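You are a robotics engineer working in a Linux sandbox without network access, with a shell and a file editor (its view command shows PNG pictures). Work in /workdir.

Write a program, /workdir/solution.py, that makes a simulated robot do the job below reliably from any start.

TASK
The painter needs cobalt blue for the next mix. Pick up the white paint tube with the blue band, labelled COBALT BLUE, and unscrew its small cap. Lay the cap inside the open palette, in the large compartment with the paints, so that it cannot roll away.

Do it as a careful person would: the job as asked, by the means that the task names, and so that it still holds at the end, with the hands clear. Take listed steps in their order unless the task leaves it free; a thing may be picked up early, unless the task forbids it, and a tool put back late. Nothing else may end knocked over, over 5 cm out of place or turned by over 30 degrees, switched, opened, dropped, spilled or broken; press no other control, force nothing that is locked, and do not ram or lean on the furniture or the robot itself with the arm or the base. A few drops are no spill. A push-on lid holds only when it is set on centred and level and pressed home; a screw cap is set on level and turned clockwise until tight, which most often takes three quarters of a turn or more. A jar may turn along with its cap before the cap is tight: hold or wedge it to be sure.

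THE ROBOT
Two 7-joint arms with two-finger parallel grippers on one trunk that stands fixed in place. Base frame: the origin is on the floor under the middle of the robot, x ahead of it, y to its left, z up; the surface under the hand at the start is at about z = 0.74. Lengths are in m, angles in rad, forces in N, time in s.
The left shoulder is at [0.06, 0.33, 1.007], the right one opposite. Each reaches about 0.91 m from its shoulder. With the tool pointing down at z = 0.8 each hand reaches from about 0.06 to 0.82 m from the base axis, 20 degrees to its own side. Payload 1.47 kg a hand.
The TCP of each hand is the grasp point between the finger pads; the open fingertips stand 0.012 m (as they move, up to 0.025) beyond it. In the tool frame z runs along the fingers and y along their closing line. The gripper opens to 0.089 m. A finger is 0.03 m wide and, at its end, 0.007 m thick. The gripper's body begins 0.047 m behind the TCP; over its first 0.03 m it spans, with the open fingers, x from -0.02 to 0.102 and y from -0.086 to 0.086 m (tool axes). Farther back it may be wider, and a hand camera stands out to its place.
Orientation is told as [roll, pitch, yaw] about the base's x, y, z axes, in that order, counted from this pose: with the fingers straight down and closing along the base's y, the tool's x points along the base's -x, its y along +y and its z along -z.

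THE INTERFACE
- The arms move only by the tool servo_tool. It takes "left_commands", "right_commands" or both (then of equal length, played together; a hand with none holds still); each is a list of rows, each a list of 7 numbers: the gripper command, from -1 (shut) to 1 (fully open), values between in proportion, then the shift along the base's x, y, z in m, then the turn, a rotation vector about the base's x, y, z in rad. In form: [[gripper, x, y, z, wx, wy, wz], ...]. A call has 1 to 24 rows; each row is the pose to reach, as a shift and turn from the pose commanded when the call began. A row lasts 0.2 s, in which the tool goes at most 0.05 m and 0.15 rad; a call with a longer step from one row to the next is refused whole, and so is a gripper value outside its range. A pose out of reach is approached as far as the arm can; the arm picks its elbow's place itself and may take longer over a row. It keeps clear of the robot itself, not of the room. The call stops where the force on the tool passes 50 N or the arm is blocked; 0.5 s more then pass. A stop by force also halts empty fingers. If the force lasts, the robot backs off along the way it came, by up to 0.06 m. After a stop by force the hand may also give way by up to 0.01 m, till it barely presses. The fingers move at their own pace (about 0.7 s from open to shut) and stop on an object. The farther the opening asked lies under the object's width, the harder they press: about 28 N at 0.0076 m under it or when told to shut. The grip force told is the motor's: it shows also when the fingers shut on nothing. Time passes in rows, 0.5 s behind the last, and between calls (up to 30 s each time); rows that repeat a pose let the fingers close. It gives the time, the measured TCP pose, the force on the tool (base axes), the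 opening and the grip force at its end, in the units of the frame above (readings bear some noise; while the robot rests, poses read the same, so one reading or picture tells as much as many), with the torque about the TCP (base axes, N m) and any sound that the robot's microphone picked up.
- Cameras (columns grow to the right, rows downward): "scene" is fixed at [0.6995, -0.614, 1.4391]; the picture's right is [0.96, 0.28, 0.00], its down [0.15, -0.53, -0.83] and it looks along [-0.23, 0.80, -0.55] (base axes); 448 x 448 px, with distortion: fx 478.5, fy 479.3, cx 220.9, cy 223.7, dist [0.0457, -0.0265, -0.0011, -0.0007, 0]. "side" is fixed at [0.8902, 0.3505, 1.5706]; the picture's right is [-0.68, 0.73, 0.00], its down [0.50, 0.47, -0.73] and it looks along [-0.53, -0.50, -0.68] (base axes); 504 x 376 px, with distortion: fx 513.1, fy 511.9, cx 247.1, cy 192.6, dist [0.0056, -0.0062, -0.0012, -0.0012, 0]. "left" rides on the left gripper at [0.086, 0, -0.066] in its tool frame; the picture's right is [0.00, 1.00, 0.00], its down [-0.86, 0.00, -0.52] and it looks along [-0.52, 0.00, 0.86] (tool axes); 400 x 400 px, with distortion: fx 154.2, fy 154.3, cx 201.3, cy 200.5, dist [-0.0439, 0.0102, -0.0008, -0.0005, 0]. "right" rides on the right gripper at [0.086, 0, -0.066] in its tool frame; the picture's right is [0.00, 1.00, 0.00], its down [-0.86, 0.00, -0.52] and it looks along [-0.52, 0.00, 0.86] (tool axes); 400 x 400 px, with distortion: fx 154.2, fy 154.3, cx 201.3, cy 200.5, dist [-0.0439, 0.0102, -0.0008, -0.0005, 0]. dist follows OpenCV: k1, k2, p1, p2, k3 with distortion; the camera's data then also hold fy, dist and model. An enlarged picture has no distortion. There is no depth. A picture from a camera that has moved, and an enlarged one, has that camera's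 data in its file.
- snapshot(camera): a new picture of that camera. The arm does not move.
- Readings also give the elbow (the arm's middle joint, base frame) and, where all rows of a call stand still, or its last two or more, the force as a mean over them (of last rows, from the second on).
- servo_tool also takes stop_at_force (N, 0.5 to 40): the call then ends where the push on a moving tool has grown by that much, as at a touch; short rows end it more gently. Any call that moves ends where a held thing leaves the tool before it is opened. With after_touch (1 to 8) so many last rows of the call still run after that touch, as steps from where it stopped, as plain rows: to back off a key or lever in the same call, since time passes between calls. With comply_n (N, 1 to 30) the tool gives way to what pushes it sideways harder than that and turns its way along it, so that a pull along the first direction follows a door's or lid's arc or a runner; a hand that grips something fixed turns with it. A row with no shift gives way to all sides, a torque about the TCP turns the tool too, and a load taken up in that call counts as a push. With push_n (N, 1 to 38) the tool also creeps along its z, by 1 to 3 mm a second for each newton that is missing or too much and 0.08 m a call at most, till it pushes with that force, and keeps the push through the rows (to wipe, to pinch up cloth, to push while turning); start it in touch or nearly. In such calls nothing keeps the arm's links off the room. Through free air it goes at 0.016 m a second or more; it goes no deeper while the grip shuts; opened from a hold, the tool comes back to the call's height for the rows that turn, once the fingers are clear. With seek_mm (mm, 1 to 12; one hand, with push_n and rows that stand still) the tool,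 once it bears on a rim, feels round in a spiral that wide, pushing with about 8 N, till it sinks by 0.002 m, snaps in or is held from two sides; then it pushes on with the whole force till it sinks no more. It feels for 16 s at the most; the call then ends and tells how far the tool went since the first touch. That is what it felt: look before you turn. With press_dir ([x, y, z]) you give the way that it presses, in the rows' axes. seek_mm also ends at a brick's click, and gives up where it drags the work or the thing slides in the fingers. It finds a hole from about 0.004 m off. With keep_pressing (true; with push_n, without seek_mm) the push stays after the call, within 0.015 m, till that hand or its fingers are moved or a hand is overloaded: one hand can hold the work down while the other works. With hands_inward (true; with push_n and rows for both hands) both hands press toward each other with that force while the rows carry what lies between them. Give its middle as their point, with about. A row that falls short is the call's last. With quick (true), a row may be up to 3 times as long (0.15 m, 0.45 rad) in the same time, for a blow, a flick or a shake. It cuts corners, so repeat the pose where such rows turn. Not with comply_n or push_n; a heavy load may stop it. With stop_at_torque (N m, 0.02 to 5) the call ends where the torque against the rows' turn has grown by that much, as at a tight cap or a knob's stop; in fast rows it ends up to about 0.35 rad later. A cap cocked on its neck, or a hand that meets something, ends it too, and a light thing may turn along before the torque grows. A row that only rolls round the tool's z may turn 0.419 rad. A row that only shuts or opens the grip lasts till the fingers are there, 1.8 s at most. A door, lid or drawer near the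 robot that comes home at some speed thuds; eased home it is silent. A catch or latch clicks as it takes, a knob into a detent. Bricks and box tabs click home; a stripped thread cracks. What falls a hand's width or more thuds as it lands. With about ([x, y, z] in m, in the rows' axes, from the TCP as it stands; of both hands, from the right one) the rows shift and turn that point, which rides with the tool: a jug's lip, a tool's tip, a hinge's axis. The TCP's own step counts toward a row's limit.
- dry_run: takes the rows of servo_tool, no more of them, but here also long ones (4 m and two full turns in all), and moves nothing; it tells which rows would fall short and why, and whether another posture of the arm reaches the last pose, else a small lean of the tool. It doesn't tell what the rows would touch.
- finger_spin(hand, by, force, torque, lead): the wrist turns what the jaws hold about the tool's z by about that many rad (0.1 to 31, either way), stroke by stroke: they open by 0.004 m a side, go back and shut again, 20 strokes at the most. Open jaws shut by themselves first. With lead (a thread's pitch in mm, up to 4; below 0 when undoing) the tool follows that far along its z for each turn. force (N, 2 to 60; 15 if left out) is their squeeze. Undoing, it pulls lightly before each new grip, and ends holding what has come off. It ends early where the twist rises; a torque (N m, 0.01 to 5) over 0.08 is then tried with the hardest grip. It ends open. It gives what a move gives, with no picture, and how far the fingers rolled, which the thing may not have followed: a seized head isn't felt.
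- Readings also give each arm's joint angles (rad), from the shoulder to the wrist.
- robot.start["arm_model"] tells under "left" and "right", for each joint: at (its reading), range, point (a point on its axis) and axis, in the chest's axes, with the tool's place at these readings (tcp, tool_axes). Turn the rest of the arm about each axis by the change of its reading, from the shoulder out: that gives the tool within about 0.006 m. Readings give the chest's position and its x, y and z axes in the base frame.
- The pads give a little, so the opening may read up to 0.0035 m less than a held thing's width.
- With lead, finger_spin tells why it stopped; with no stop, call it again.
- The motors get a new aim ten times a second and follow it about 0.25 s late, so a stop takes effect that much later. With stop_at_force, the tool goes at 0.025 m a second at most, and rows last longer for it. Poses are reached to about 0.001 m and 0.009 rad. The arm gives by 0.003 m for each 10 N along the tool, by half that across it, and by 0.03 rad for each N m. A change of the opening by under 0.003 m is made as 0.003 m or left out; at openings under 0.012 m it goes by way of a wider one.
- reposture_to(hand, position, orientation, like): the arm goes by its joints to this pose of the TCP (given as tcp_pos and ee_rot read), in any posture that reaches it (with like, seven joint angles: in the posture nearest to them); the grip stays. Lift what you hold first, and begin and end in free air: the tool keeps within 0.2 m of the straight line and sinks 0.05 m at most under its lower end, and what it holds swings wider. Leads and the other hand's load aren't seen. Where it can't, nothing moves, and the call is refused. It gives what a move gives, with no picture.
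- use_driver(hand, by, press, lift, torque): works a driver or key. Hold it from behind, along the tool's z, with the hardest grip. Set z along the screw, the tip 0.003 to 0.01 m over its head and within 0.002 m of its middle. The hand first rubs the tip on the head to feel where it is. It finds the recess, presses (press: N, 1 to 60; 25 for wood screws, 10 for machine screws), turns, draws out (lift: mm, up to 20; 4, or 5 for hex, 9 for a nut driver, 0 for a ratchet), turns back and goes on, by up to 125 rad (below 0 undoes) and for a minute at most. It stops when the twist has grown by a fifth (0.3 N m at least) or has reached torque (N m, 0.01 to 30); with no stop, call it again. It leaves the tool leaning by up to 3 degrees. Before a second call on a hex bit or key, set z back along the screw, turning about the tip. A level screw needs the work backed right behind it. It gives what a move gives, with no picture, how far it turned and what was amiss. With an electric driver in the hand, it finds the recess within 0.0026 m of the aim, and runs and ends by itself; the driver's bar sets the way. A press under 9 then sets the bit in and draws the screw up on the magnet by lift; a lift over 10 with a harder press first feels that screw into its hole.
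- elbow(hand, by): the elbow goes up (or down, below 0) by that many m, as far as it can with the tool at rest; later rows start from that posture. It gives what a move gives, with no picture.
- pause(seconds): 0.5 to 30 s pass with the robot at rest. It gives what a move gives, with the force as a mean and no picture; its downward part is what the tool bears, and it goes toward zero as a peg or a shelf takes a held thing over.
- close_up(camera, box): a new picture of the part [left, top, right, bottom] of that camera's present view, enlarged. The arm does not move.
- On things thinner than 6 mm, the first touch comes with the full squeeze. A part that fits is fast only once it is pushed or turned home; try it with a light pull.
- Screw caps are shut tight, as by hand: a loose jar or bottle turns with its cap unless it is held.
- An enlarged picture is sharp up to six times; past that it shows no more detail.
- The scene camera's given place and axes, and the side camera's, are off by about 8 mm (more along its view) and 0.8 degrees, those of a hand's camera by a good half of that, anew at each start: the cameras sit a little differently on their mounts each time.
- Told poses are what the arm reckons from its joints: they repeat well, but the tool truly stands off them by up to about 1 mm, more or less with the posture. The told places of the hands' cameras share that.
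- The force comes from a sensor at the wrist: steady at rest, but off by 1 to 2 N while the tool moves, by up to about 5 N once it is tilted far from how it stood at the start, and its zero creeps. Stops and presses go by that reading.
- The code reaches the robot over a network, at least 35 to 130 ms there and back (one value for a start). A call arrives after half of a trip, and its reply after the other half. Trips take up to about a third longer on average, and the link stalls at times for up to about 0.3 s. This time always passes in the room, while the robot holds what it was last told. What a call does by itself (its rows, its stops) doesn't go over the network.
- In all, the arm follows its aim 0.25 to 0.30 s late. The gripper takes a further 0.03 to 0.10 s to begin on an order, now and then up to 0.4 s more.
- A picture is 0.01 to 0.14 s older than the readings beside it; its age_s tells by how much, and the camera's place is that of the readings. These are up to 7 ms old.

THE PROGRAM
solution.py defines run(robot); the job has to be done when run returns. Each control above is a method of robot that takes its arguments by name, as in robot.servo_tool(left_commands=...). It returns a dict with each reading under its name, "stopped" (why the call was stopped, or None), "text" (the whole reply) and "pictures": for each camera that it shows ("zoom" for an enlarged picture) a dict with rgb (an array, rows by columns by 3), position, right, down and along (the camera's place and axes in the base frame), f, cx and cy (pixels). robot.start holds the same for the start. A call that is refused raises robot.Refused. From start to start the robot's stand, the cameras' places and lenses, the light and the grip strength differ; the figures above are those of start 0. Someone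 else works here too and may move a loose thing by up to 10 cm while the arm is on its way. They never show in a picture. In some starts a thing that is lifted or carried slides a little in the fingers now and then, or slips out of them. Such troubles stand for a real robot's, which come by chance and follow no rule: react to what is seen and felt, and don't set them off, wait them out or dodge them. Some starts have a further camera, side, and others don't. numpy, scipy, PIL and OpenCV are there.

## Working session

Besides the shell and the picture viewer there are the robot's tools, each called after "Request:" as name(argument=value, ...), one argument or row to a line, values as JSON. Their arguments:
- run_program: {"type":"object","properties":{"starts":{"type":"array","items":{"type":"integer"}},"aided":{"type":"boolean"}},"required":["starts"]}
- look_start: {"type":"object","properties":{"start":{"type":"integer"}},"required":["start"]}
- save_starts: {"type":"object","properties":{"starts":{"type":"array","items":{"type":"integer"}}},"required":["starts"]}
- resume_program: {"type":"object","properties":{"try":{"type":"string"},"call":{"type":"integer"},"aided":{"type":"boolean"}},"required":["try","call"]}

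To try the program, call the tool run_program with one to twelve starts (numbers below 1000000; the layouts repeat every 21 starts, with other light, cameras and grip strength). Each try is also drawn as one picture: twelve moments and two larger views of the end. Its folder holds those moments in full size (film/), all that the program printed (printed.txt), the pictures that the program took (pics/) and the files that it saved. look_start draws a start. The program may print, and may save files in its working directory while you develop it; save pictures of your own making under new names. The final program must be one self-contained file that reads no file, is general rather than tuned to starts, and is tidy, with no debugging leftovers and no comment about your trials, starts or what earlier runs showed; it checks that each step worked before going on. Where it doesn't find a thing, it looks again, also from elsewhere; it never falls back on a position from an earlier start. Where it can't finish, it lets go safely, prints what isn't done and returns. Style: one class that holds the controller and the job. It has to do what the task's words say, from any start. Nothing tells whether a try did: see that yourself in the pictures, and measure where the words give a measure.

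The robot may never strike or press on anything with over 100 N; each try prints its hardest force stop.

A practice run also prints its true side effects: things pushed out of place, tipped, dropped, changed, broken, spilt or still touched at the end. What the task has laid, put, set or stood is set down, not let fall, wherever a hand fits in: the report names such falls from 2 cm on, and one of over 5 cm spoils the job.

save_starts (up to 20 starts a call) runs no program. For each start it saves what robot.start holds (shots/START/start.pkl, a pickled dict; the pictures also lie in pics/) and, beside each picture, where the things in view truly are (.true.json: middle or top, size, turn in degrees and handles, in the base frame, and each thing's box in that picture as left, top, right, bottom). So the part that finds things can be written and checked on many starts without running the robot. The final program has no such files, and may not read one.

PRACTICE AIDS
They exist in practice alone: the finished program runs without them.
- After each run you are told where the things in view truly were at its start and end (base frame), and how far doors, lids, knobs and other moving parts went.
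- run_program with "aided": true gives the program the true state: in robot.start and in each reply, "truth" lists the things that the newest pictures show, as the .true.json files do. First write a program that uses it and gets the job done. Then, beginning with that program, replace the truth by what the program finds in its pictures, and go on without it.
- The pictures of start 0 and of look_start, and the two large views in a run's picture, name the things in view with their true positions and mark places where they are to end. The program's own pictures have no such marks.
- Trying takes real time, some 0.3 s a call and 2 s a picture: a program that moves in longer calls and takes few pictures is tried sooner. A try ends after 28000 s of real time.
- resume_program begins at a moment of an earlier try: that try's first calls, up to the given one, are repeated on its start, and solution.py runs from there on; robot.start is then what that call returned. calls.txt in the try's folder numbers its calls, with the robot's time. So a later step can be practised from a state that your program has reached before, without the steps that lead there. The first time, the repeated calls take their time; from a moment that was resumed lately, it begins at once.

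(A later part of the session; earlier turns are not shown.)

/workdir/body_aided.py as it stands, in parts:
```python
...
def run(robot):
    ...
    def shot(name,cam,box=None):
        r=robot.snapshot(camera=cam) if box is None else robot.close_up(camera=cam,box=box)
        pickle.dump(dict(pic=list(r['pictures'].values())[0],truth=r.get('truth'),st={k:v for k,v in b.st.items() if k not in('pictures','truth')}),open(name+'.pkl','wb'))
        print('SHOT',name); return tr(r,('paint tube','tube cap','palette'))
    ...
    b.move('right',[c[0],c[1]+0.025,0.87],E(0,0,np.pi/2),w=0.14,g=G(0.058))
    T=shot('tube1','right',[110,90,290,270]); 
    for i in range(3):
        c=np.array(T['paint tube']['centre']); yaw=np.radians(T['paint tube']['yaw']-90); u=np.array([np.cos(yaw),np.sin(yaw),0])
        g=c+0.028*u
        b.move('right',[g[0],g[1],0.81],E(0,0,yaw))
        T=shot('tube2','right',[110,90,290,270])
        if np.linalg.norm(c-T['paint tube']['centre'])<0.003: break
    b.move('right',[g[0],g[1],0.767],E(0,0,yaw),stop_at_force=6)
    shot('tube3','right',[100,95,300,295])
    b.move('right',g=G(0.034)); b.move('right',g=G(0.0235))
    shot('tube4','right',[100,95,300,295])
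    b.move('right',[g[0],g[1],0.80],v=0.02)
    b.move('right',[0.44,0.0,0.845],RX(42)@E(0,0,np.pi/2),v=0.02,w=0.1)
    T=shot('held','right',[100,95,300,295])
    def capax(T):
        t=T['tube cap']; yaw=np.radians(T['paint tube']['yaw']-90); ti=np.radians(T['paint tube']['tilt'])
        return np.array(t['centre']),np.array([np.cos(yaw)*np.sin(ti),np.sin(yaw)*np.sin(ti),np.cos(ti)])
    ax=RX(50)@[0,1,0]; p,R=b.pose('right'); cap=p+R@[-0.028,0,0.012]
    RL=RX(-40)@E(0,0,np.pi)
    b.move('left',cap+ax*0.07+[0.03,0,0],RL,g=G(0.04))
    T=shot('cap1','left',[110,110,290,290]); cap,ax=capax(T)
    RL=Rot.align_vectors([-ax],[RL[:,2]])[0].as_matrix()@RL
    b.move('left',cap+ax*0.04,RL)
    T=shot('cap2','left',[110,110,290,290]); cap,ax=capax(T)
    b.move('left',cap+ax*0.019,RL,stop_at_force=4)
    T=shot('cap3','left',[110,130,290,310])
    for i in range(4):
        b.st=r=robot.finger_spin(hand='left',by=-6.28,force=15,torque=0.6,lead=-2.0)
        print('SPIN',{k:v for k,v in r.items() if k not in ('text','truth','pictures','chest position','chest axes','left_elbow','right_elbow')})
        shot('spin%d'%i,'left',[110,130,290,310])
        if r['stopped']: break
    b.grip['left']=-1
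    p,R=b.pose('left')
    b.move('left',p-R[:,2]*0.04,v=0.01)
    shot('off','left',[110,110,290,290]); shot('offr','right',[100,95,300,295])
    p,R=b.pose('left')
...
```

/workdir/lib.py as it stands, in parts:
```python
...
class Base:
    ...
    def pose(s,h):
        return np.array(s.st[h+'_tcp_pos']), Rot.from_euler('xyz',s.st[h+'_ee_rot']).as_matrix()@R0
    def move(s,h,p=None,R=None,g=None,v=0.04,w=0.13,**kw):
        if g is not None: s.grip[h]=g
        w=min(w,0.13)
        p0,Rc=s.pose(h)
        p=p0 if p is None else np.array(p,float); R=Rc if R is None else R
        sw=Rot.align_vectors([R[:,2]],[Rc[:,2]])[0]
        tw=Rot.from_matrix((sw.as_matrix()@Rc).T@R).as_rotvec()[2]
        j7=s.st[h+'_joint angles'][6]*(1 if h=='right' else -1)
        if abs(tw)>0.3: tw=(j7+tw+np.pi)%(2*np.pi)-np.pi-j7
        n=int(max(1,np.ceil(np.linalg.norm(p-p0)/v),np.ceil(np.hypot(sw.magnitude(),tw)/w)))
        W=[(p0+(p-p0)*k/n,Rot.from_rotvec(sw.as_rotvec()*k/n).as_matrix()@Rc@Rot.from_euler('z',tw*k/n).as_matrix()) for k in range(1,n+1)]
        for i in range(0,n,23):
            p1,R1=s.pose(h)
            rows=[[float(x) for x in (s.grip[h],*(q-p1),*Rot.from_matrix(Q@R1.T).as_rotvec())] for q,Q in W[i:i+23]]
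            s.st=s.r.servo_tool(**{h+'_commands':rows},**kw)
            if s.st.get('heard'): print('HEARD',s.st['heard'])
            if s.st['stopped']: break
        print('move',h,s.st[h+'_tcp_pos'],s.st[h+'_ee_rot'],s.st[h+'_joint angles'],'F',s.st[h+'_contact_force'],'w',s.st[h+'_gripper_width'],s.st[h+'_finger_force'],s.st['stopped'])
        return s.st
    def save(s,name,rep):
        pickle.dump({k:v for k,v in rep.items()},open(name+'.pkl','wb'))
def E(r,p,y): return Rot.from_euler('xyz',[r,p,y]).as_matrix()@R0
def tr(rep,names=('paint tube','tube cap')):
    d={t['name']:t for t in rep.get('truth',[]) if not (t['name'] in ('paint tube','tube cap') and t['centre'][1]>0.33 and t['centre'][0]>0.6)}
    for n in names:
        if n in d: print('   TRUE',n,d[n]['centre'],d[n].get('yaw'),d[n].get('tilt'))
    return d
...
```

View /workdir/pics/m.png

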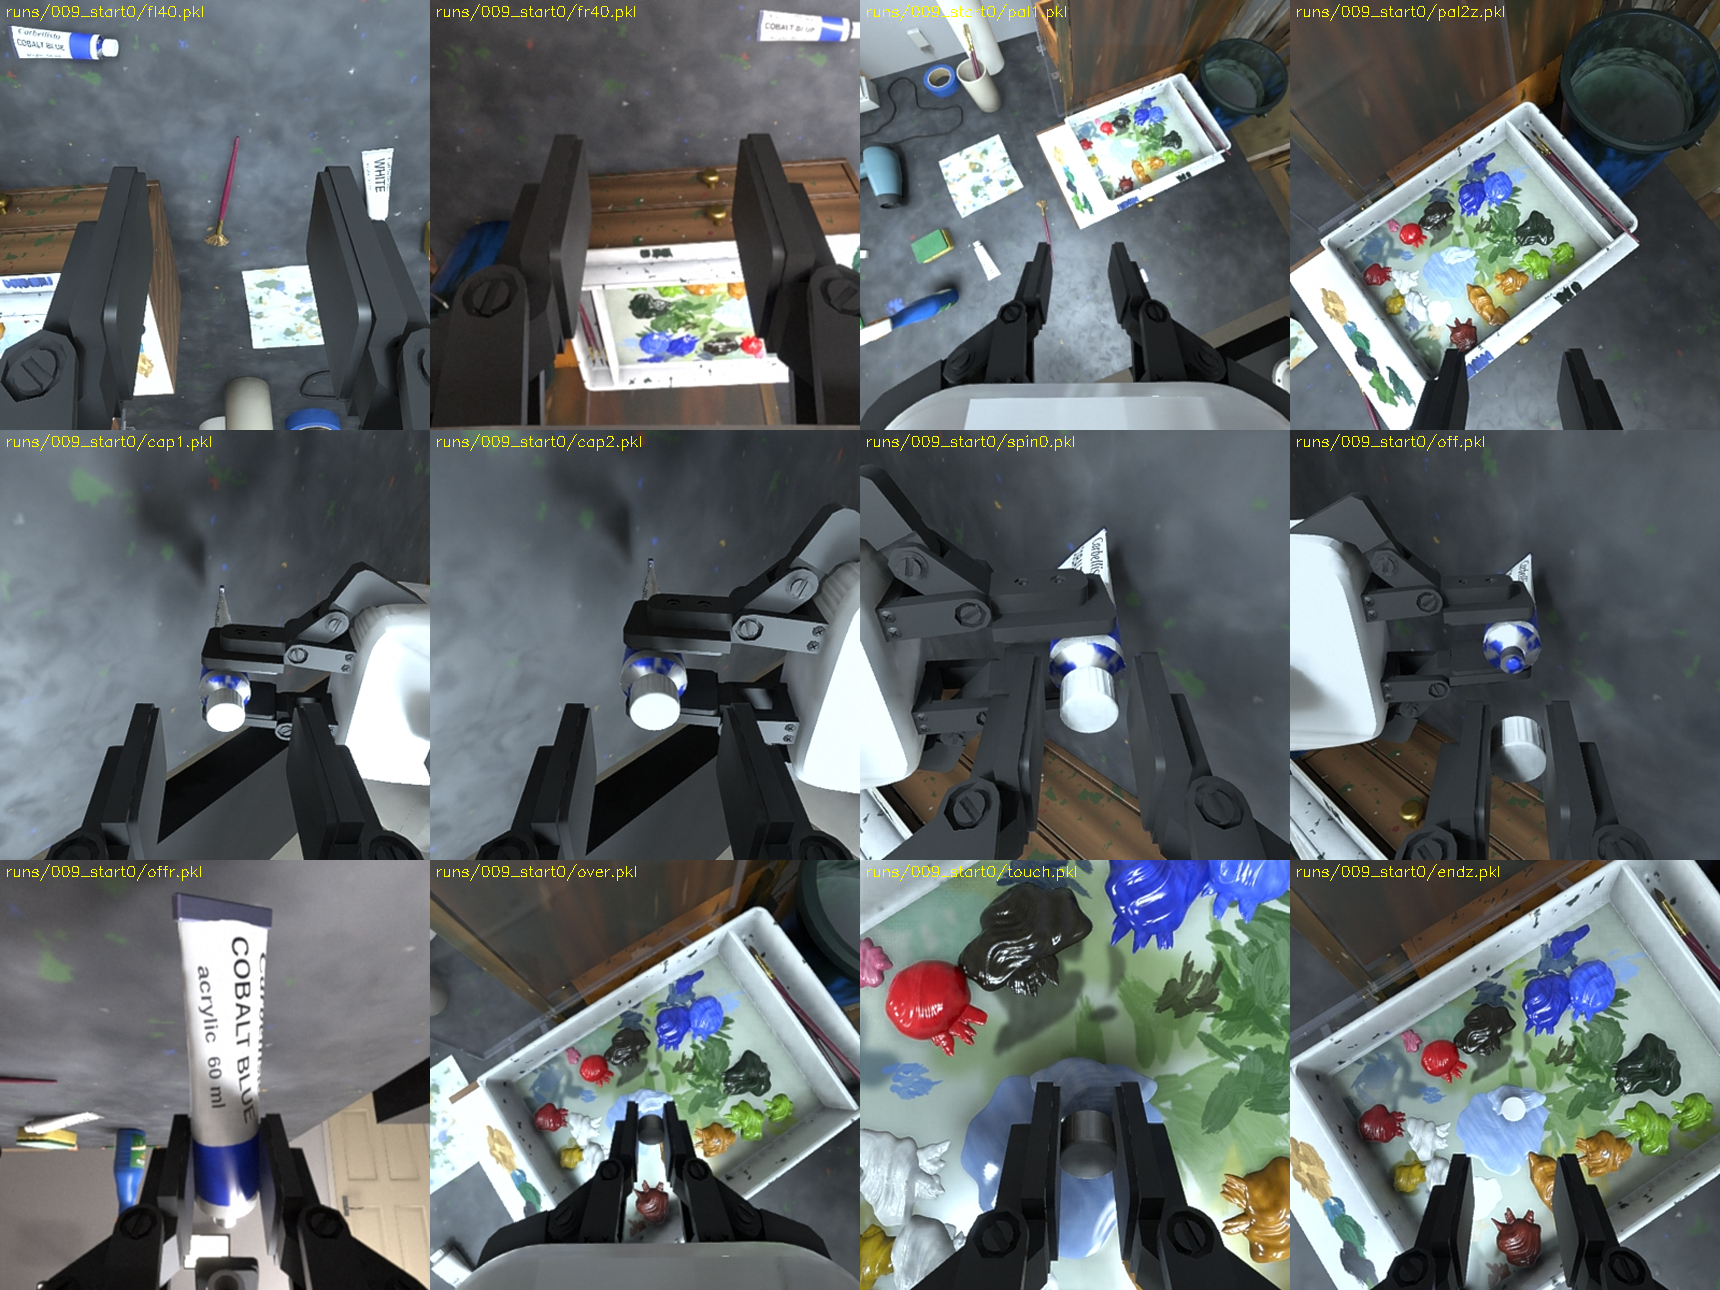

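```bash
cd /workdir; cp body.py body_aided.py; cat > body.py <<'E'
def G(w): return 2*w/0.089-1
def run(robot):
    b=Base(robot); b.grip={'left':G(0.04),'right':G(0.0235)}
    b.st=robot.pause(seconds=0.5)
    def T():
        pl,Rl=b.pose('left')
        print('      torque L',np.round(Rl.T@b.st['left_ft_torque'],3),'R',np.round(Rl.T@b.st['right_ft_torque'],3),'FL',np.round(Rl.T@b.st['left_contact_force'],1),'right w',b.st['right_gripper_width'],b.st['right_finger_force'])
    robot.snapshot(camera='left')
    for w in (0.020,0.017,0.014,0.0):
        print('ASK',w); b.move('right',g=G(w)); tr(b.st)
    b.move('left',g=G(0.022));b.move('left',g=-1); T()
    for i in range(14):
        p,R=b.pose('left'); b.move('left',None,R@Rot.from_euler('z',-0.03 if i<10 else -0.3).as_matrix()); T()
    tr(robot.snapshot(camera='left'))
    for w in (0.018,0.021,0.024,0.027,0.034,0.0235):
        print('ASK',w); b.move('right',g=G(w)); T(); tr(b.st)
    for w in (0.0,0.0235,0.017,0.0235,0.017,0.0225):
        print('ASK',w); b.move('right',g=G(w)); T(); tr(b.st)
E
cat lib.py body.py > solution.py
```

```text
(no output)
```

Request:
resume_program(
  try="009_start0",
  call=29,
  aided=true,
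)

```text
start 0: the program ran to its end; ended at 76 s after 35 calls; force stops 0; side effects: tube cobalt is still touched; tube cobalt/cap is still touched; picture: runs/010_start0/film.png
truly, at the start (base frame, m): paint tube middle [0.48, 0.004, 0.748], turned -180.0 degrees; tube cap middle [0.48, 0.059, 0.756], turned -180.0 degrees
truly, at the end (base frame, m): paint tube middle [0.44, -0.008, 0.813], turned 179.0 degrees; tube cap middle [0.44, 0.028, 0.856], turned -97.0 degrees; fan stippler brush middle [0.705, 0.185, 0.744], turned -8.0 degrees; upper paint drawer middle [0.785, -0.091, 0.835], slid to 0.0 (shut 0.0, open 0.155); lower paint drawer middle [0.785, -0.091, 0.769], slid to 0.0 (shut 0.0, open 0.155); test board middle [0.805, -0.087, 0.89], turned -175.0 degrees; palette middle [0.812, -0.121, 0.909], turned -175.0 degrees; paint chest middle [0.817, -0.088, 0.814], turned -175.0 degrees; paint tube middle [0.686, 0.384, 0.748], turned 98.0 degrees
truly, parts that move: upper paint drawer slides from 0 (shut) to 155 (open) mm: 0 at the start, 0 to 0 on the way, 0 at the end; palette lid turns from 0 (shut) to 109 (open) degrees: 109 at the start, 109 to 109 on the way, 109 at the end; lower paint drawer slides from 0 (shut) to 155 (open) mm: 0 at the start, 0 to 0 on the way, 0 at the end; water mister trigger turns from 0 (shut) to 20 (open) degrees: -0 at the start, -0 to -0 on the way, -0 at the end
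.0235
move right [0.4394, -0.0001, 0.8458] [0.002, -0.735, 1.562] [0.398, 0.182, 0.162, 2.332, 1.288, 0.602, 1.033] F [-0.7, -0.2, 0.1] w 0.0277 10.6 None
      torque L [-0.111  0.028 -0.009] R [ 0.043 -0.013 -0.011] FL [ 0.6  0.4 -0.4] right w 0.0277 10.6
   TRUE paint tube [0.44, -0.007, 0.813] 179.0 40
   TRUE tube cap [0.44, 0.028, 0.856] -96.0 40
ASK 0.0
move right [0.4397, -0.0002, 0.8458] [0.002, -0.735, 1.562] [0.398, 0.182, 0.162, 2.33, 1.286, 0.604, 1.033] F [-1.5, -0.5, 0.1] w 0.0263 23.8 None
      torque L [-0.12   0.079 -0.024] R [ 0.02  -0.021 -0.005] FL [ 0.6  1.3 -0.6] right w 0.0263 23.8
   TRUE paint tube [0.44, -0.007, 0.813] 179.0 40
   TRUE tube cap [0.44, 0.028, 0.856] -96.0 40
ASK 0.0235
move right [0.4394, -0.0002, 0.8458] [0.004, -0.733, 1.56] [0.398, 0.182, 0.162, 2.332, 1.285, 0.604, 1.035] F [-1.3, -0.1, -0.3] w 0.0277 9.6 None
      torque L [-0.131  0.04  -0.018] R [ 0.02  -0.011  0.009] FL [ 0.4  0.8 -0.3] right w 0.0277 9.6
   TRUE paint tube [0.44, -0.008, 0.813] 179.0 40
   TRUE tube cap [0.44, 0.028, 0.856] -96.0 40
ASK 0.017
move right [0.4395, -0.0002, 0.8458] [0.004, -0.733, 1.56] [0.398, 0.182, 0.162, 2.33, 1.285, 0.604, 1.037] F [-1.5, -0.4, -0.1] w 0.0263 23.1 None
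      torque L [-0.108  0.048 -0.023] R [ 0.007 -0.021 -0.021] FL [ 0.7  1.4 -0.7] right w 0.0263 23.1
   TRUE paint tube [0.44, -0.007, 0.813] 179.0 40
   TRUE tube cap [0.44, 0.028, 0.856] -96.0 40
ASK 0.0235
move right [0.4393, -0.0001, 0.8458] [0.005, -0.733, 1.56] [0.398, 0.182, 0.162, 2.33, 1.283, 0.604, 1.037] F [-1.2, -0.2, -0.1] w 0.0277 10.3 None
      torque L [-0.119  0.009 -0.017] R [ 0.013 -0.021  0.001] FL [ 0.6  0.9 -0.2] right w 0.0277 10.3
   TRUE paint tube [0.439, -0.008, 0.813] 179.0 40
   TRUE tube cap [0.44, 0.028, 0.856] -96.0 40
ASK 0.017
move right [0.4398, 0.0001, 0.8458] [0.005, -0.733, 1.56] [0.398, 0.183, 0.162, 2.328, 1.281, 0.606, 1.038] F [-2.3, -0.6, 0.2] w 0.0263 23.2 None
      torque L [-0.107  0.068 -0.023] R [-0.02  -0.009 -0.023] FL [ 0.8  2.1 -0.6] right w 0.0263 23.2
   TRUE paint tube [0.44, -0.007, 0.813] 179.0 40
   TRUE tube cap [0.44, 0.028, 0.856] -96.0 40
ASK 0.0225
move right [0.4394, -0.0002, 0.8458] [-0.003, -0.735, 1.565] [0.398, 0.18, 0.164, 2.332, 1.29, 0.6, 1.028] F [-1.1, 0.0, 0.0] w 0.0274 12.9 None
      torque L [-0.11   0.038 -0.009] R [ 0.05  -0.034 -0.031] FL [ 0.3  1.  -0.2] right w 0.0274 12.9
   TRUE paint tube [0.44, -0.008, 0.813] 179.0 40
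   TRUE tube cap [0.44, 0.028, 0.856] -97.0 40
```

```bash
cd /workdir; sed -E 's/(move [a-z]+ \[[^]]*\] \[[^]]*\]) \[[^]]*\]/\1/' runs/010_start0/printed.txt | grep -v 'TRUE tube cap'
```

```text
ASK 0.02
move right [0.4399, 0.0001, 0.8457] [0.0, -0.735, 1.566] F [-0.1, 0.2, -0.9] w 0.0266 16.5 None
   TRUE paint tube [0.44, -0.007, 0.814] 180.0 40
ASK 0.017
move right [0.4399, 0.0001, 0.8453] [0.0, -0.735, 1.566] F [-0.2, 0.1, -0.8] w 0.0263 25.6 None
   TRUE paint tube [0.44, -0.007, 0.814] 180.0 40
ASK 0.014
move right [0.4399, 0.0002, 0.8454] [0.0, -0.735, 1.566] F [0.0, 0.2, -0.9] w 0.0263 25.7 None
   TRUE paint tube [0.44, -0.007, 0.814] 180.0 40
ASK 0.0
move right [0.4399, 0.0001, 0.8454] [0.0, -0.735, 1.566] F [-0.1, 0.1, -1.0] w 0.0263 25.6 None
   TRUE paint tube [0.44, -0.007, 0.814] 180.0 40
move left [0.4397, 0.0398, 0.8706] [0.7, -0.004, 3.142] F [0.2, 0.0, -0.2] w 0.0223 0.0 None
move left [0.4397, 0.0399, 0.8707] [0.7, -0.004, 3.142] F [-0.1, 0.3, 0.0] w 0.0176 27.7 None
      torque L [-0.    -0.009 -0.021] R [-0.03   0.002  0.028] FL [-0.1 -0.2 -0.2] right w 0.0263 25.5
move left [0.4397, 0.04, 0.8706] [0.701, -0.016, -3.126] F [-0.2, 0.4, 0.0] w 0.0176 28.1 None
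      torque L [ 0.001 -0.029  0.159] R [-0.061  0.013 -0.171] FL [-0.2 -0.3 -0.3] right w 0.0263 25.2
move left [0.4395, 0.04, 0.8706] [0.698, -0.035, -3.101] F [0.1, 0.5, 0.1] w 0.0176 28.1 None
      torque L [-0.009 -0.008  0.164] R [-0.039 -0.023 -0.161] FL [ 0.1 -0.3 -0.4] right w 0.0263 25.6
move left [0.4396, 0.04, 0.8705] [0.7, -0.054, -3.077] F [0.1, 0.5, 0.1] w 0.0176 28.1 None
      torque L [-0.011  0.014  0.183] R [-0.078 -0.028 -0.176] FL [ 0.1 -0.3 -0.4] right w 0.0263 25.5
move left [0.4396, 0.0399, 0.8706] [0.696, -0.07, -3.056] F [-0.4, 0.5, -0.2] w 0.0176 28.1 None
      torque L [-0.051  0.001  0.163] R [-0.038 -0.02  -0.183] FL [-0.3 -0.6 -0.2] right w 0.0263 25.9
move left [0.4397, 0.0399, 0.8707] [0.693, -0.096, -3.03] F [-0.6, 0.3, 0.0] w 0.0176 27.4 None
      torque L [-0.049  0.057  0.158] R [-0.023 -0.053 -0.159] FL [-0.6 -0.3 -0.2] right w 0.0263 25.6
move left [0.4395, 0.04, 0.8706] [0.695, -0.11, -3.007] F [-0.4, 0.4, 0.2] w 0.0176 27.6 None
      torque L [0.016 0.022 0.147] R [-0.065 -0.032 -0.162] FL [-0.4 -0.2 -0.4] right w 0.0263 25.3
move left [0.4396, 0.04, 0.8706] [0.689, -0.136, -2.981] F [-0.2, 0.2, 0.1] w 0.0176 28.3 None
      torque L [-0.018  0.036  0.124] R [-0.041 -0.05  -0.138] FL [-0.2 -0.1 -0.2] right w 0.0263 25.8
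move left [0.4395, 0.04, 0.8707] [0.684, -0.152, -2.96] F [0.0, 0.3, -0.3] w 0.0176 28.1 None
      torque L [-0.066  0.018  0.132] R [-0.018 -0.053 -0.131] FL [ 0.1 -0.4  0. ] right w 0.0263 25.6
move left [0.4396, 0.04, 0.8706] [0.686, -0.168, -2.938] F [-0.2, 0.3, 0.1] w 0.0176 27.7 None
      torque L [-0.006  0.021  0.097] R [-0.053 -0.032 -0.119] FL [-0.2 -0.2 -0.3] right w 0.0263 25.8
move left [0.4396, 0.04, 0.8707] [0.679, -0.19, -2.909] F [0.0, 0.4, 0.0] w 0.0176 27.4 None
      torque L [-0.037  0.019  0.09 ] R [-0.022 -0.031 -0.112] FL [ 0.1 -0.3 -0.3] right w 0.0263 25.3
move left [0.4398, 0.04, 0.8708] [0.609, -0.373, -2.661] F [-0.4, 0.2, 0.2] w 0.0176 27.8 None
      torque L [-0.053  0.042  0.002] R [-0.008 -0.094 -0.022] FL [-0.3 -0.2 -0.3] right w 0.0263 25.1
move left [0.4396, 0.0399, 0.871] [0.485, -0.531, -2.374] F [0.8, 0.5, 0.0] w 0.0176 27.9 None
      torque L [-0.024  0.083 -0.006] R [ 0.004 -0.079 -0.031] FL [ 0.8  0.4 -0.3] right w 0.0263 26.0
move left [0.4399, 0.0399, 0.8711] [0.3, -0.644, -2.044] F [0.5, 0.3, 0.0] w 0.0173 27.4 None
      torque L [-0.076  0.041  0.007] R [ 0.036 -0.089 -0.03 ] FL [ 0.4  0.4 -0.2] right w 0.0263 25.9
move left [0.4396, 0.04, 0.871] [0.063, -0.701, -1.663] F [1.6, 0.7, -0.2] w 0.0173 28.2 None
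      torque L [-0.098  0.027  0.006] R [ 0.027 -0.062 -0.04 ] FL [ 0.8  1.6 -0.3] right w 0.0263 25.4
   TRUE paint tube [0.44, -0.007, 0.814] 179.0 40
ASK 0.018
move right [0.4395, 0.0, 0.8453] [0.002, -0.733, 1.565] F [-2.2, -0.5, -0.8] w 0.0263 26.7 None
      torque L [-0.105  0.038  0.013] R [ 0.028 -0.052 -0.04 ] FL [ 0.8  2.2 -0.6] right w 0.0263 26.7
   TRUE paint tube [0.44, -0.007, 0.814] 179.0 40
ASK 0.021
move right [0.4394, -0.0001, 0.8451] [-0.007, -0.735, 1.569] F [-0.8, -0.3, -0.8] w 0.0266 16.5 None
      torque L [-0.116 -0.012  0.019] R [ 0.082 -0.066 -0.021] FL [ 0.7  0.7 -0.4] right w 0.0266 16.5
   TRUE paint tube [0.44, -0.007, 0.813] 179.0 40
ASK 0.024
move right [0.4395, 0.0, 0.8452] [-0.003, -0.735, 1.567] F [-1.1, -0.4, -1.0] w 0.0281 9.2 None
      torque L [-0.085  0.006  0.007] R [ 0.056 -0.034 -0.024] FL [ 0.7  1.2 -0.5] right w 0.0281 9.2
   TRUE paint tube [0.44, -0.008, 0.814] 179.0 40
ASK 0.027
move right [0.4397, 0.0001, 0.8458] [-0.002, -0.735, 1.565] F [-1.2, -0.2, 0.3] w 0.0288 3.3 None
      torque L [-0.114 -0.002  0.005] R [ 0.036 -0.013 -0.018] FL [ 0.7  0.9 -0.3] right w 0.0288 3.3
   TRUE paint tube [0.44, -0.007, 0.813] 179.0 40
ASK 0.034
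move right [0.4397, 0.0001, 0.8458] [-0.003, -0.735, 1.565] F [-0.2, 0.1, -0.1] w 0.0346 0.1 None
      torque L [-0.007 -0.01  -0.008] R [-0.002 -0.01   0.014] FL [ 0.4 -0.  -0.3] right w 0.0346 0.1
   TRUE paint tube [0.439, -0.008, 0.813] 179.0 40
ASK 0.0235
move right [0.4394, -0.0001, 0.8458] [0.002, -0.735, 1.562] F [-0.7, -0.2, 0.1] w 0.0277 10.6 None
      torque L [-0.111  0.028 -0.009] R [ 0.043 -0.013 -0.011] FL [ 0.6  0.4 -0.4] right w 0.0277 10.6
   TRUE paint tube [0.44, -0.007, 0.813] 179.0 40
ASK 0.0
move right [0.4397, -0.0002, 0.8458] [0.002, -0.735, 1.562] F [-1.5, -0.5, 0.1] w 0.0263 23.8 None
      torque L [-0.12   0.079 -0.024] R [ 0.02  -0.021 -0.005] FL [ 0.6  1.3 -0.6] right w 0.0263 23.8
   TRUE paint tube [0.44, -0.007, 0.813] 179.0 40
ASK 0.0235
move right [0.4394, -0.0002, 0.8458] [0.004, -0.733, 1.56] F [-1.3, -0.1, -0.3] w 0.0277 9.6 None
      torque L [-0.131  0.04  -0.018] R [ 0.02  -0.011  0.009] FL [ 0.4  0.8 -0.3] right w 0.0277 9.6
   TRUE paint tube [0.44, -0.008, 0.813] 179.0 40
ASK 0.017
move right [0.4395, -0.0002, 0.8458] [0.004, -0.733, 1.56] F [-1.5, -0.4, -0.1] w 0.0263 23.1 None
      torque L [-0.108  0.048 -0.023] R [ 0.007 -0.021 -0.021] FL [ 0.7  1.4 -0.7] right w 0.0263 23.1
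   TRUE paint tube [0.44, -0.007, 0.813] 179.0 40
ASK 0.0235
move right [0.4393, -0.0001, 0.8458] [0.005, -0.733, 1.56] F [-1.2, -0.2, -0.1] w 0.0277 10.3 None
      torque L [-0.119  0.009 -0.017] R [ 0.013 -0.021  0.001] FL [ 0.6  0.9 -0.2] right w 0.0277 10.3
   TRUE paint tube [0.439, -0.008, 0.813] 179.0 40
ASK 0.017
move right [0.4398, 0.0001, 0.8458] [0.005, -0.733, 1.56] F [-2.3, -0.6, 0.2] w 0.0263 23.2 None
      torque L [-0.107  0.068 -0.023] R [-0.02  -0.009 -0.023] FL [ 0.8  2.1 -0.6] right w 0.0263 23.2
   TRUE paint tube [0.44, -0.007, 0.813] 179.0 40
ASK 0.0225
move right [0.4394, -0.0002, 0.8458] [-0.003, -0.735, 1.565] F [-1.1, 0.0, 0.0] w 0.0274 12.9 None
      torque L [-0.11   0.038 -0.009] R [ 0.05  -0.034 -0.031] FL [ 0.3  1.  -0.2] right w 0.0274 12.9
   TRUE paint tube [0.44, -0.008, 0.813] 179.0 40
```

```bash
cd /workdir; python3 - <<'E'
s=open('body_aided.py').read()
s=s.replace("b.move('right',g=G(0.034)); b.move('right',g=G(0.0235))","b.move('right',g=G(0.034)); b.move('right',g=G(0.014))")
s=s.replace("    for i in range(4):\n        b.st=r=robot.finger_spin","""    b.move('left',g=G(0.022));b.move('left',g=-1)
    p,R=b.pose('left'); b.move('left',None,R@Rot.from_euler('z',-1.0).as_matrix(),w=0.08)
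    b.move('right',g=G(b.st['right_gripper_width']-0.0028))
    for i in range(4):
        b.st=r=robot.finger_spin""")
s=s.replace("by=-6.28,","by=-18.0,").replace("b.move('right',[g[0],g[1],0.767],E(0,0,yaw),stop_at_force=6)\n    shot('tube3','right',[100,95,300,295])","b.move('right',[g[0],g[1],0.767],E(0,0,yaw),stop_at_force=6)\n    T=shot('tube3','right',[100,95,300,295])\n    if np.linalg.norm(c-T['paint tube']['centre'])>0.004: print('MOVED LATE'); return")
s+="    print('.'*2500)\n"
open('body.py','w').write(s)
s=open('lib.py').read()
s=s.replace("        return s.st\n    def save","""        for t in s.st.get('truth',[]):
            for hh,nm in (('right','paint tube'),('right','tube cap'),('left','tube cap')):
                q,Q=s.pose(hh)
                if t['name']==nm and np.linalg.norm(t['centre']-q)<0.06: print('     REL',hh,nm,np.round(1000*Q.T@(t['centre']-q),1),t['yaw'],t['tilt'],'t',s.st['t'])
        return s.st
    def save""")
open('lib.py','w').write(s)
E
sed -i "s/    print('.'\*2500)/    print(' '*3000)/" body.py; cp body.py body_aided.py; cat lib.py body.py > solution.py
```

```text
(no output)
```

Request:
run_program(
  starts=[1,2,3,4,5,6,7,8],
  aided=true,
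)

```text
start 1: the program ran to its end; ended at 124 s after 59 calls; force stops 0; side effects: none; picture: runs/011_start1/film.png
truly, at the start (base frame, m): paint tube middle [0.43, 0.055, 0.748], turned -180.0 degrees
truly, at the end (base frame, m): paint tube middle [0.429, 0.055, 0.748], turned 180.0 degrees; tube cap middle [0.762, -0.031, 0.903], turned -40.0 degrees; test board middle [0.755, -0.037, 0.89], turned -175.0 degrees; palette middle [0.762, -0.07, 0.909], turned -175.0 degrees; upper paint drawer middle [0.735, -0.04, 0.835], slid to 0.0 (shut 0.0, open 0.155); paint chest middle [0.767, -0.038, 0.814], turned -175.0 degrees; round brush middle [0.772, -0.196, 0.901], turned 5.0 degrees; rigger brush middle [0.761, -0.206, 0.914], turned 5.0 degrees; palette lid middle [0.942, -0.056, 1.005], turned to 109.0 degrees (shut 0.0, open 109.0); lower paint drawer middle [0.735, -0.04, 0.769], slid to 0.0 (shut 0.0, open 0.155); detail brush middle [0.77, -0.216, 0.901], turned 5.0 degrees; water bucket middle [0.831, -0.366, 0.833], turned -175.0 degrees
truly, parts that move: upper paint drawer slides from 0 (shut) to 155 (open) mm: 0 at the start, 0 to 0 on the way, 0 at the end; palette lid turns from 0 (shut) to 109 (open) degrees: 109 at the start, 109 to 109 on the way, 109 at the end; lower paint drawer slides from 0 (shut) to 155 (open) mm: 0 at the start, 0 to 0 on the way, 0 at the end; easel frame turns from 0 (shut) to 7 (open) degrees: 0 at the start, 0 to 0 on the way, 0 at the end; bucket handle turns from -36 (shut) to 100 (open) degrees: -36 at the start, -36 to -36 on the way, -36 at the end

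start 2: the program ran to its end; ended at 125 s after 59 calls; force stops 0; side effects: none; picture: runs/011_start2/film.png
truly, at the start (base frame, m): paint tube middle [0.43, 0.004, 0.748], turned -180.0 degrees; tube cap middle [0.43, 0.059, 0.756], turned -180.0 degrees
truly, at the end (base frame, m): paint tube middle [0.429, 0.004, 0.748], turned -180.0 degrees; tube cap middle [0.759, -0.078, 0.903], turned -30.0 degrees; test board middle [0.755, -0.087, 0.89], turned -175.0 degrees; palette middle [0.762, -0.121, 0.909], turned -175.0 degrees; upper paint drawer middle [0.735, -0.091, 0.835], slid to 0.0 (shut 0.0, open 0.155); paint chest middle [0.767, -0.088, 0.814], turned -175.0 degrees; round brush middle [0.772, -0.246, 0.901], turned 5.0 degrees; rigger brush middle [0.761, -0.257, 0.914], turned 5.0 degrees; palette lid middle [0.942, -0.106, 1.005], turned to 109.0 degrees (shut 0.0, open 109.0); lower paint drawer middle [0.735, -0.091, 0.769], slid to 0.0 (shut 0.0, open 0.155); detail brush middle [0.769, -0.266, 0.901], turned 5.0 degrees; water bucket middle [0.831, -0.416, 0.833], turned -175.0 degrees
truly, parts that move: upper paint drawer slides from 0 (shut) to 155 (open) mm: 0 at the start, 0 to 0 on the way, 0 at the end; palette lid turns from 0 (shut) to 109 (open) degrees: 109 at the start, 109 to 109 on the way, 109 at the end; lower paint drawer slides from 0 (shut) to 155 (open) mm: 0 at the start, 0 to 0 on the way, 0 at the end; easel frame turns from 0 (shut) to 7 (open) degrees: 0 at the start, 0 to 0 on the way, 0 at the end

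start 3: the program ran to its end; ended at 120 s after 59 calls; force stops 0; side effects: none; picture: runs/011_start3/film.png
truly, at the start (base frame, m): paint tube middle [0.48, 0.004, 0.748], turned -180.0 degrees
truly, at the end (base frame, m): paint tube middle [0.473, -0.019, 0.748], turned 158.0 degrees; tube cap middle [0.812, -0.078, 0.903], turned -26.0 degrees; test board middle [0.805, -0.087, 0.89], turned -175.0 degrees; palette middle [0.812, -0.121, 0.909], turned -175.0 degrees; upper paint drawer middle [0.785, -0.091, 0.835], slid to 0.0 (shut 0.0, open 0.155); paint chest middle [0.817, -0.088, 0.814], turned -175.0 degrees; rigger brush middle [0.811, -0.257, 0.914], turned 5.0 degrees; palette lid middle [0.992, -0.106, 1.005], turned to 109.0 degrees (shut 0.0, open 109.0); lower paint drawer middle [0.785, -0.091, 0.769], slid to 0.0 (shut 0.0, open 0.155); detail brush middle [0.819, -0.266, 0.901], turned 5.0 degrees; fan stippler brush middle [0.705, 0.185, 0.744], turned -8.0 degrees; water bucket middle [0.881, -0.416, 0.833], turned -175.0 degrees
truly, parts that move: upper paint drawer slides from 0 (shut) to 155 (open) mm: 0 at the start, 0 to 0 on the way, 0 at the end; palette lid turns from 0 (shut) to 109 (open) degrees: 109 at the start, 109 to 109 on the way, 109 at the end; lower paint drawer slides from 0 (shut) to 155 (open) mm: 0 at the start, 0 to 0 on the way, 0 at the end; easel frame turns from 0 (shut) to 7 (open) degrees: 0 at the start, 0 to 0 on the way, 0 at the end

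start 4: the program ran to its end; ended at 122 s after 59 calls; force stops 0; side effects: none; picture: runs/011_start4/film.png
truly, at the start (base frame, m): paint tube middle [0.43, 0.054, 0.748], turned -180.0 degrees; tube cap middle [0.43, 0.109, 0.756], turned -180.0 degrees
truly, at the end (base frame, m): paint tube middle [0.429, 0.055, 0.748], turned -179.0 degrees; tube cap middle [0.763, -0.031, 0.903], turned -40.0 degrees; test board middle [0.755, -0.037, 0.89], turned -175.0 degrees; palette middle [0.762, -0.071, 0.909], turned -175.0 degrees; upper paint drawer middle [0.735, -0.041, 0.835], slid to 0.0 (shut 0.0, open 0.155); paint chest middle [0.767, -0.038, 0.814], turned -175.0 degrees; rigger brush middle [0.761, -0.207, 0.914], turned 5.0 degrees; palette lid middle [0.942, -0.056, 1.005], turned to 109.0 degrees (shut 0.0, open 109.0); lower paint drawer middle [0.735, -0.041, 0.769], slid to 0.0 (shut 0.0, open 0.155); detail brush middle [0.769, -0.216, 0.901], turned 5.0 degrees; fan stippler brush middle [0.656, 0.235, 0.744], turned -8.0 degrees; water bucket middle [0.831, -0.366, 0.833], turned -175.0 degrees
truly, parts that move: upper paint drawer slides from 0 (shut) to 155 (open) mm: 0 at the start, 0 to 0 on the way, 0 at the end; palette lid turns from 0 (shut) to 109 (open) degrees: 109 at the start, 109 to 109 on the way, 109 at the end; lower paint drawer slides from 0 (shut) to 155 (open) mm: 0 at the start, 0 to 0 on the way, 0 at the end; easel frame turns from 0 (shut) to 7 (open) degrees: 0 at the start, 0 to 0 on the way, 0 at the end

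start 5: the program ran to its end; ended at 125 s after 59 calls; force stops 0; side effects: none; picture: runs/011_start5/film.png
truly, at the start (base frame, m): paint tube middle [0.43, 0.004, 0.748], turned -180.0 degrees; tube cap middle [0.43, 0.059, 0.756], turned -180.0 degrees
truly, at the end (base frame, m): paint tube middle [0.43, 0.004, 0.748], turned -180.0 degrees; tube cap middle [0.762, -0.077, 0.903], turned -28.0 degrees; test board middle [0.755, -0.087, 0.89], turned -175.0 degrees; palette middle [0.762, -0.121, 0.909], turned -175.0 degrees; upper paint drawer middle [0.735, -0.091, 0.835], slid to 0.0 (shut 0.0, open 0.155); paint chest middle [0.767, -0.088, 0.814], turned -175.0 degrees; rigger brush middle [0.761, -0.257, 0.914], turned 5.0 degrees; palette lid middle [0.942, -0.106, 1.005], turned to 109.0 degrees (shut 0.0, open 109.0); lower paint drawer middle [0.735, -0.091, 0.769], slid to 0.0 (shut 0.0, open 0.155); detail brush middle [0.769, -0.266, 0.901], turned 5.0 degrees; water bucket middle [0.831, -0.416, 0.833], turned -175.0 degrees
truly, parts that move: upper paint drawer slides from 0 (shut) to 155 (open) mm: 0 at the start, 0 to 0 on the way, 0 at the end; palette lid turns from 0 (shut) to 109 (open) degrees: 109 at the start, 109 to 109 on the way, 109 at the end; lower paint drawer slides from 0 (shut) to 155 (open) mm: 0 at the start, 0 to 0 on the way, 0 at the end; easel frame turns from 0 (shut) to 7 (open) degrees: 0 at the start, 0 to 0 on the way, 0 at the end

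start 6: the program ran to its end; ended at 124 s after 59 calls; force stops 0; side effects: none; picture: runs/011_start6/film.png
truly, at the start (base frame, m): paint tube middle [0.48, 0.004, 0.748], turned -180.0 degrees; tube cap middle [0.48, 0.059, 0.756], turned -180.0 degrees
truly, at the end (base frame, m): paint tube middle [0.48, 0.005, 0.748], turned 179.0 degrees; tube cap middle [0.814, -0.079, 0.903], turned -25.0 degrees; test board middle [0.805, -0.087, 0.89], turned -175.0 degrees; palette middle [0.812, -0.121, 0.909], turned -175.0 degrees; upper paint drawer middle [0.785, -0.091, 0.835], slid to 0.0 (shut 0.0, open 0.155); paint chest middle [0.817, -0.088, 0.814], turned -175.0 degrees; round brush middle [0.822, -0.246, 0.901], turned 5.0 degrees; rigger brush middle [0.811, -0.257, 0.914], turned 5.0 degrees; palette lid middle [0.992, -0.106, 1.005], turned to 109.0 degrees (shut 0.0, open 109.0); lower paint drawer middle [0.785, -0.091, 0.769], slid to 0.0 (shut 0.0, open 0.155); detail brush middle [0.819, -0.266, 0.901], turned 5.0 degrees; fan stippler brush middle [0.705, 0.185, 0.744], turned -8.0 degrees; water bucket middle [0.881, -0.416, 0.833], turned -175.0 degrees
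truly, parts that move: upper paint drawer slides from 0 (shut) to 155 (open) mm: 0 at the start, 0 to 0 on the way, 0 at the end; palette lid turns from 0 (shut) to 109 (open) degrees: 109 at the start, 109 to 109 on the way, 109 at the end; lower paint drawer slides from 0 (shut) to 155 (open) mm: 0 at the start, 0 to 0 on the way, 0 at the end

start 7: the program ran to its end; ended at 121 s after 59 calls; force stops 0; side effects: none; picture: runs/011_start7/film.png
truly, at the start (base frame, m): paint tube middle [0.43, 0.054, 0.748], turned -180.0 degrees; tube cap middle [0.43, 0.109, 0.756], turned -180.0 degrees
truly, at the end (base frame, m): paint tube middle [0.43, 0.055, 0.748], turned 179.0 degrees; tube cap middle [0.766, -0.032, 0.903], turned -33.0 degrees; test board middle [0.755, -0.037, 0.89], turned -175.0 degrees; palette middle [0.762, -0.071, 0.909], turned -175.0 degrees; upper paint drawer middle [0.735, -0.041, 0.835], slid to 0.0 (shut 0.0, open 0.155); paint chest middle [0.767, -0.038, 0.814], turned -175.0 degrees; round brush middle [0.772, -0.196, 0.901], turned 5.0 degrees; rigger brush middle [0.761, -0.207, 0.914], turned 5.0 degrees; palette lid middle [0.942, -0.056, 1.005], turned to 109.0 degrees (shut 0.0, open 109.0); lower paint drawer middle [0.735, -0.041, 0.769], slid to 0.0 (shut 0.0, open 0.155); detail brush middle [0.769, -0.216, 0.901], turned 5.0 degrees; fan stippler brush middle [0.656, 0.235, 0.744], turned -8.0 degrees; water bucket middle [0.831, -0.366, 0.833], turned -175.0 degrees
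truly, parts that move: upper paint drawer slides from 0 (shut) to 155 (open) mm: 0 at the start, 0 to 0 on the way, 0 at the end; palette lid turns from 0 (shut) to 109 (open) degrees: 109 at the start, 109 to 109 on the way, 109 at the end; lower paint drawer slides from 0 (shut) to 155 (open) mm: 0 at the start, 0 to 0 on the way, 0 at the end; easel frame turns from 0 (shut) to 7 (open) degrees: 0 at the start, 0 to 0 on the way, 0 at the end

start 8: the program ran to its end; ended at 70 s after 59 calls; force stops 1, the hardest at 95 N; side effects: none; picture: runs/011_start8/film.png
truly, at the start (base frame, m): paint tube middle [0.43, 0.004, 0.748], turned -180.0 degrees; tube cap middle [0.43, 0.059, 0.756], turned -180.0 degrees
truly, at the end (base frame, m): paint tube middle [0.448, -0.047, 0.748], turned 159.0 degrees; test board middle [0.755, -0.087, 0.89], turned -175.0 degrees; palette middle [0.762, -0.121, 0.909], turned -175.0 degrees; upper paint drawer middle [0.735, -0.091, 0.835], slid to 0.0 (shut 0.0, open 0.155); paint chest middle [0.767, -0.088, 0.814], turned -175.0 degrees; rigger brush middle [0.761, -0.257, 0.914], turned 5.0 degrees; palette lid middle [0.941, -0.106, 1.005], turned to 109.0 degrees (shut 0.0, open 109.0); lower paint drawer middle [0.735, -0.091, 0.769], slid to 0.0 (shut 0.0, open 0.155); detail brush middle [0.769, -0.266, 0.901], turned 5.0 degrees; fan stippler brush middle [0.655, 0.185, 0.744], turned -8.0 degrees; tube cap middle [0.467, 0.004, 0.756], turned 159.0 degrees; water bucket middle [0.831, -0.416, 0.833], turned -175.0 degrees
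truly, parts that move: upper paint drawer slides from 0 (shut) to 155 (open) mm: 0 at the start, 0 to 0 on the way, 0 at the end; palette lid turns from 0 (shut) to 109 (open) degrees: 109 at the start, 109 to 109 on the way, 109 at the end; lower paint drawer slides from 0 (shut) to 155 (open) mm: 0 at the start, 0 to 0 on the way, 0 at the end; easel frame turns from 0 (shut) to 7 (open) degrees: 0 at the start, 0 to 0 on the way, 0 at the end
```

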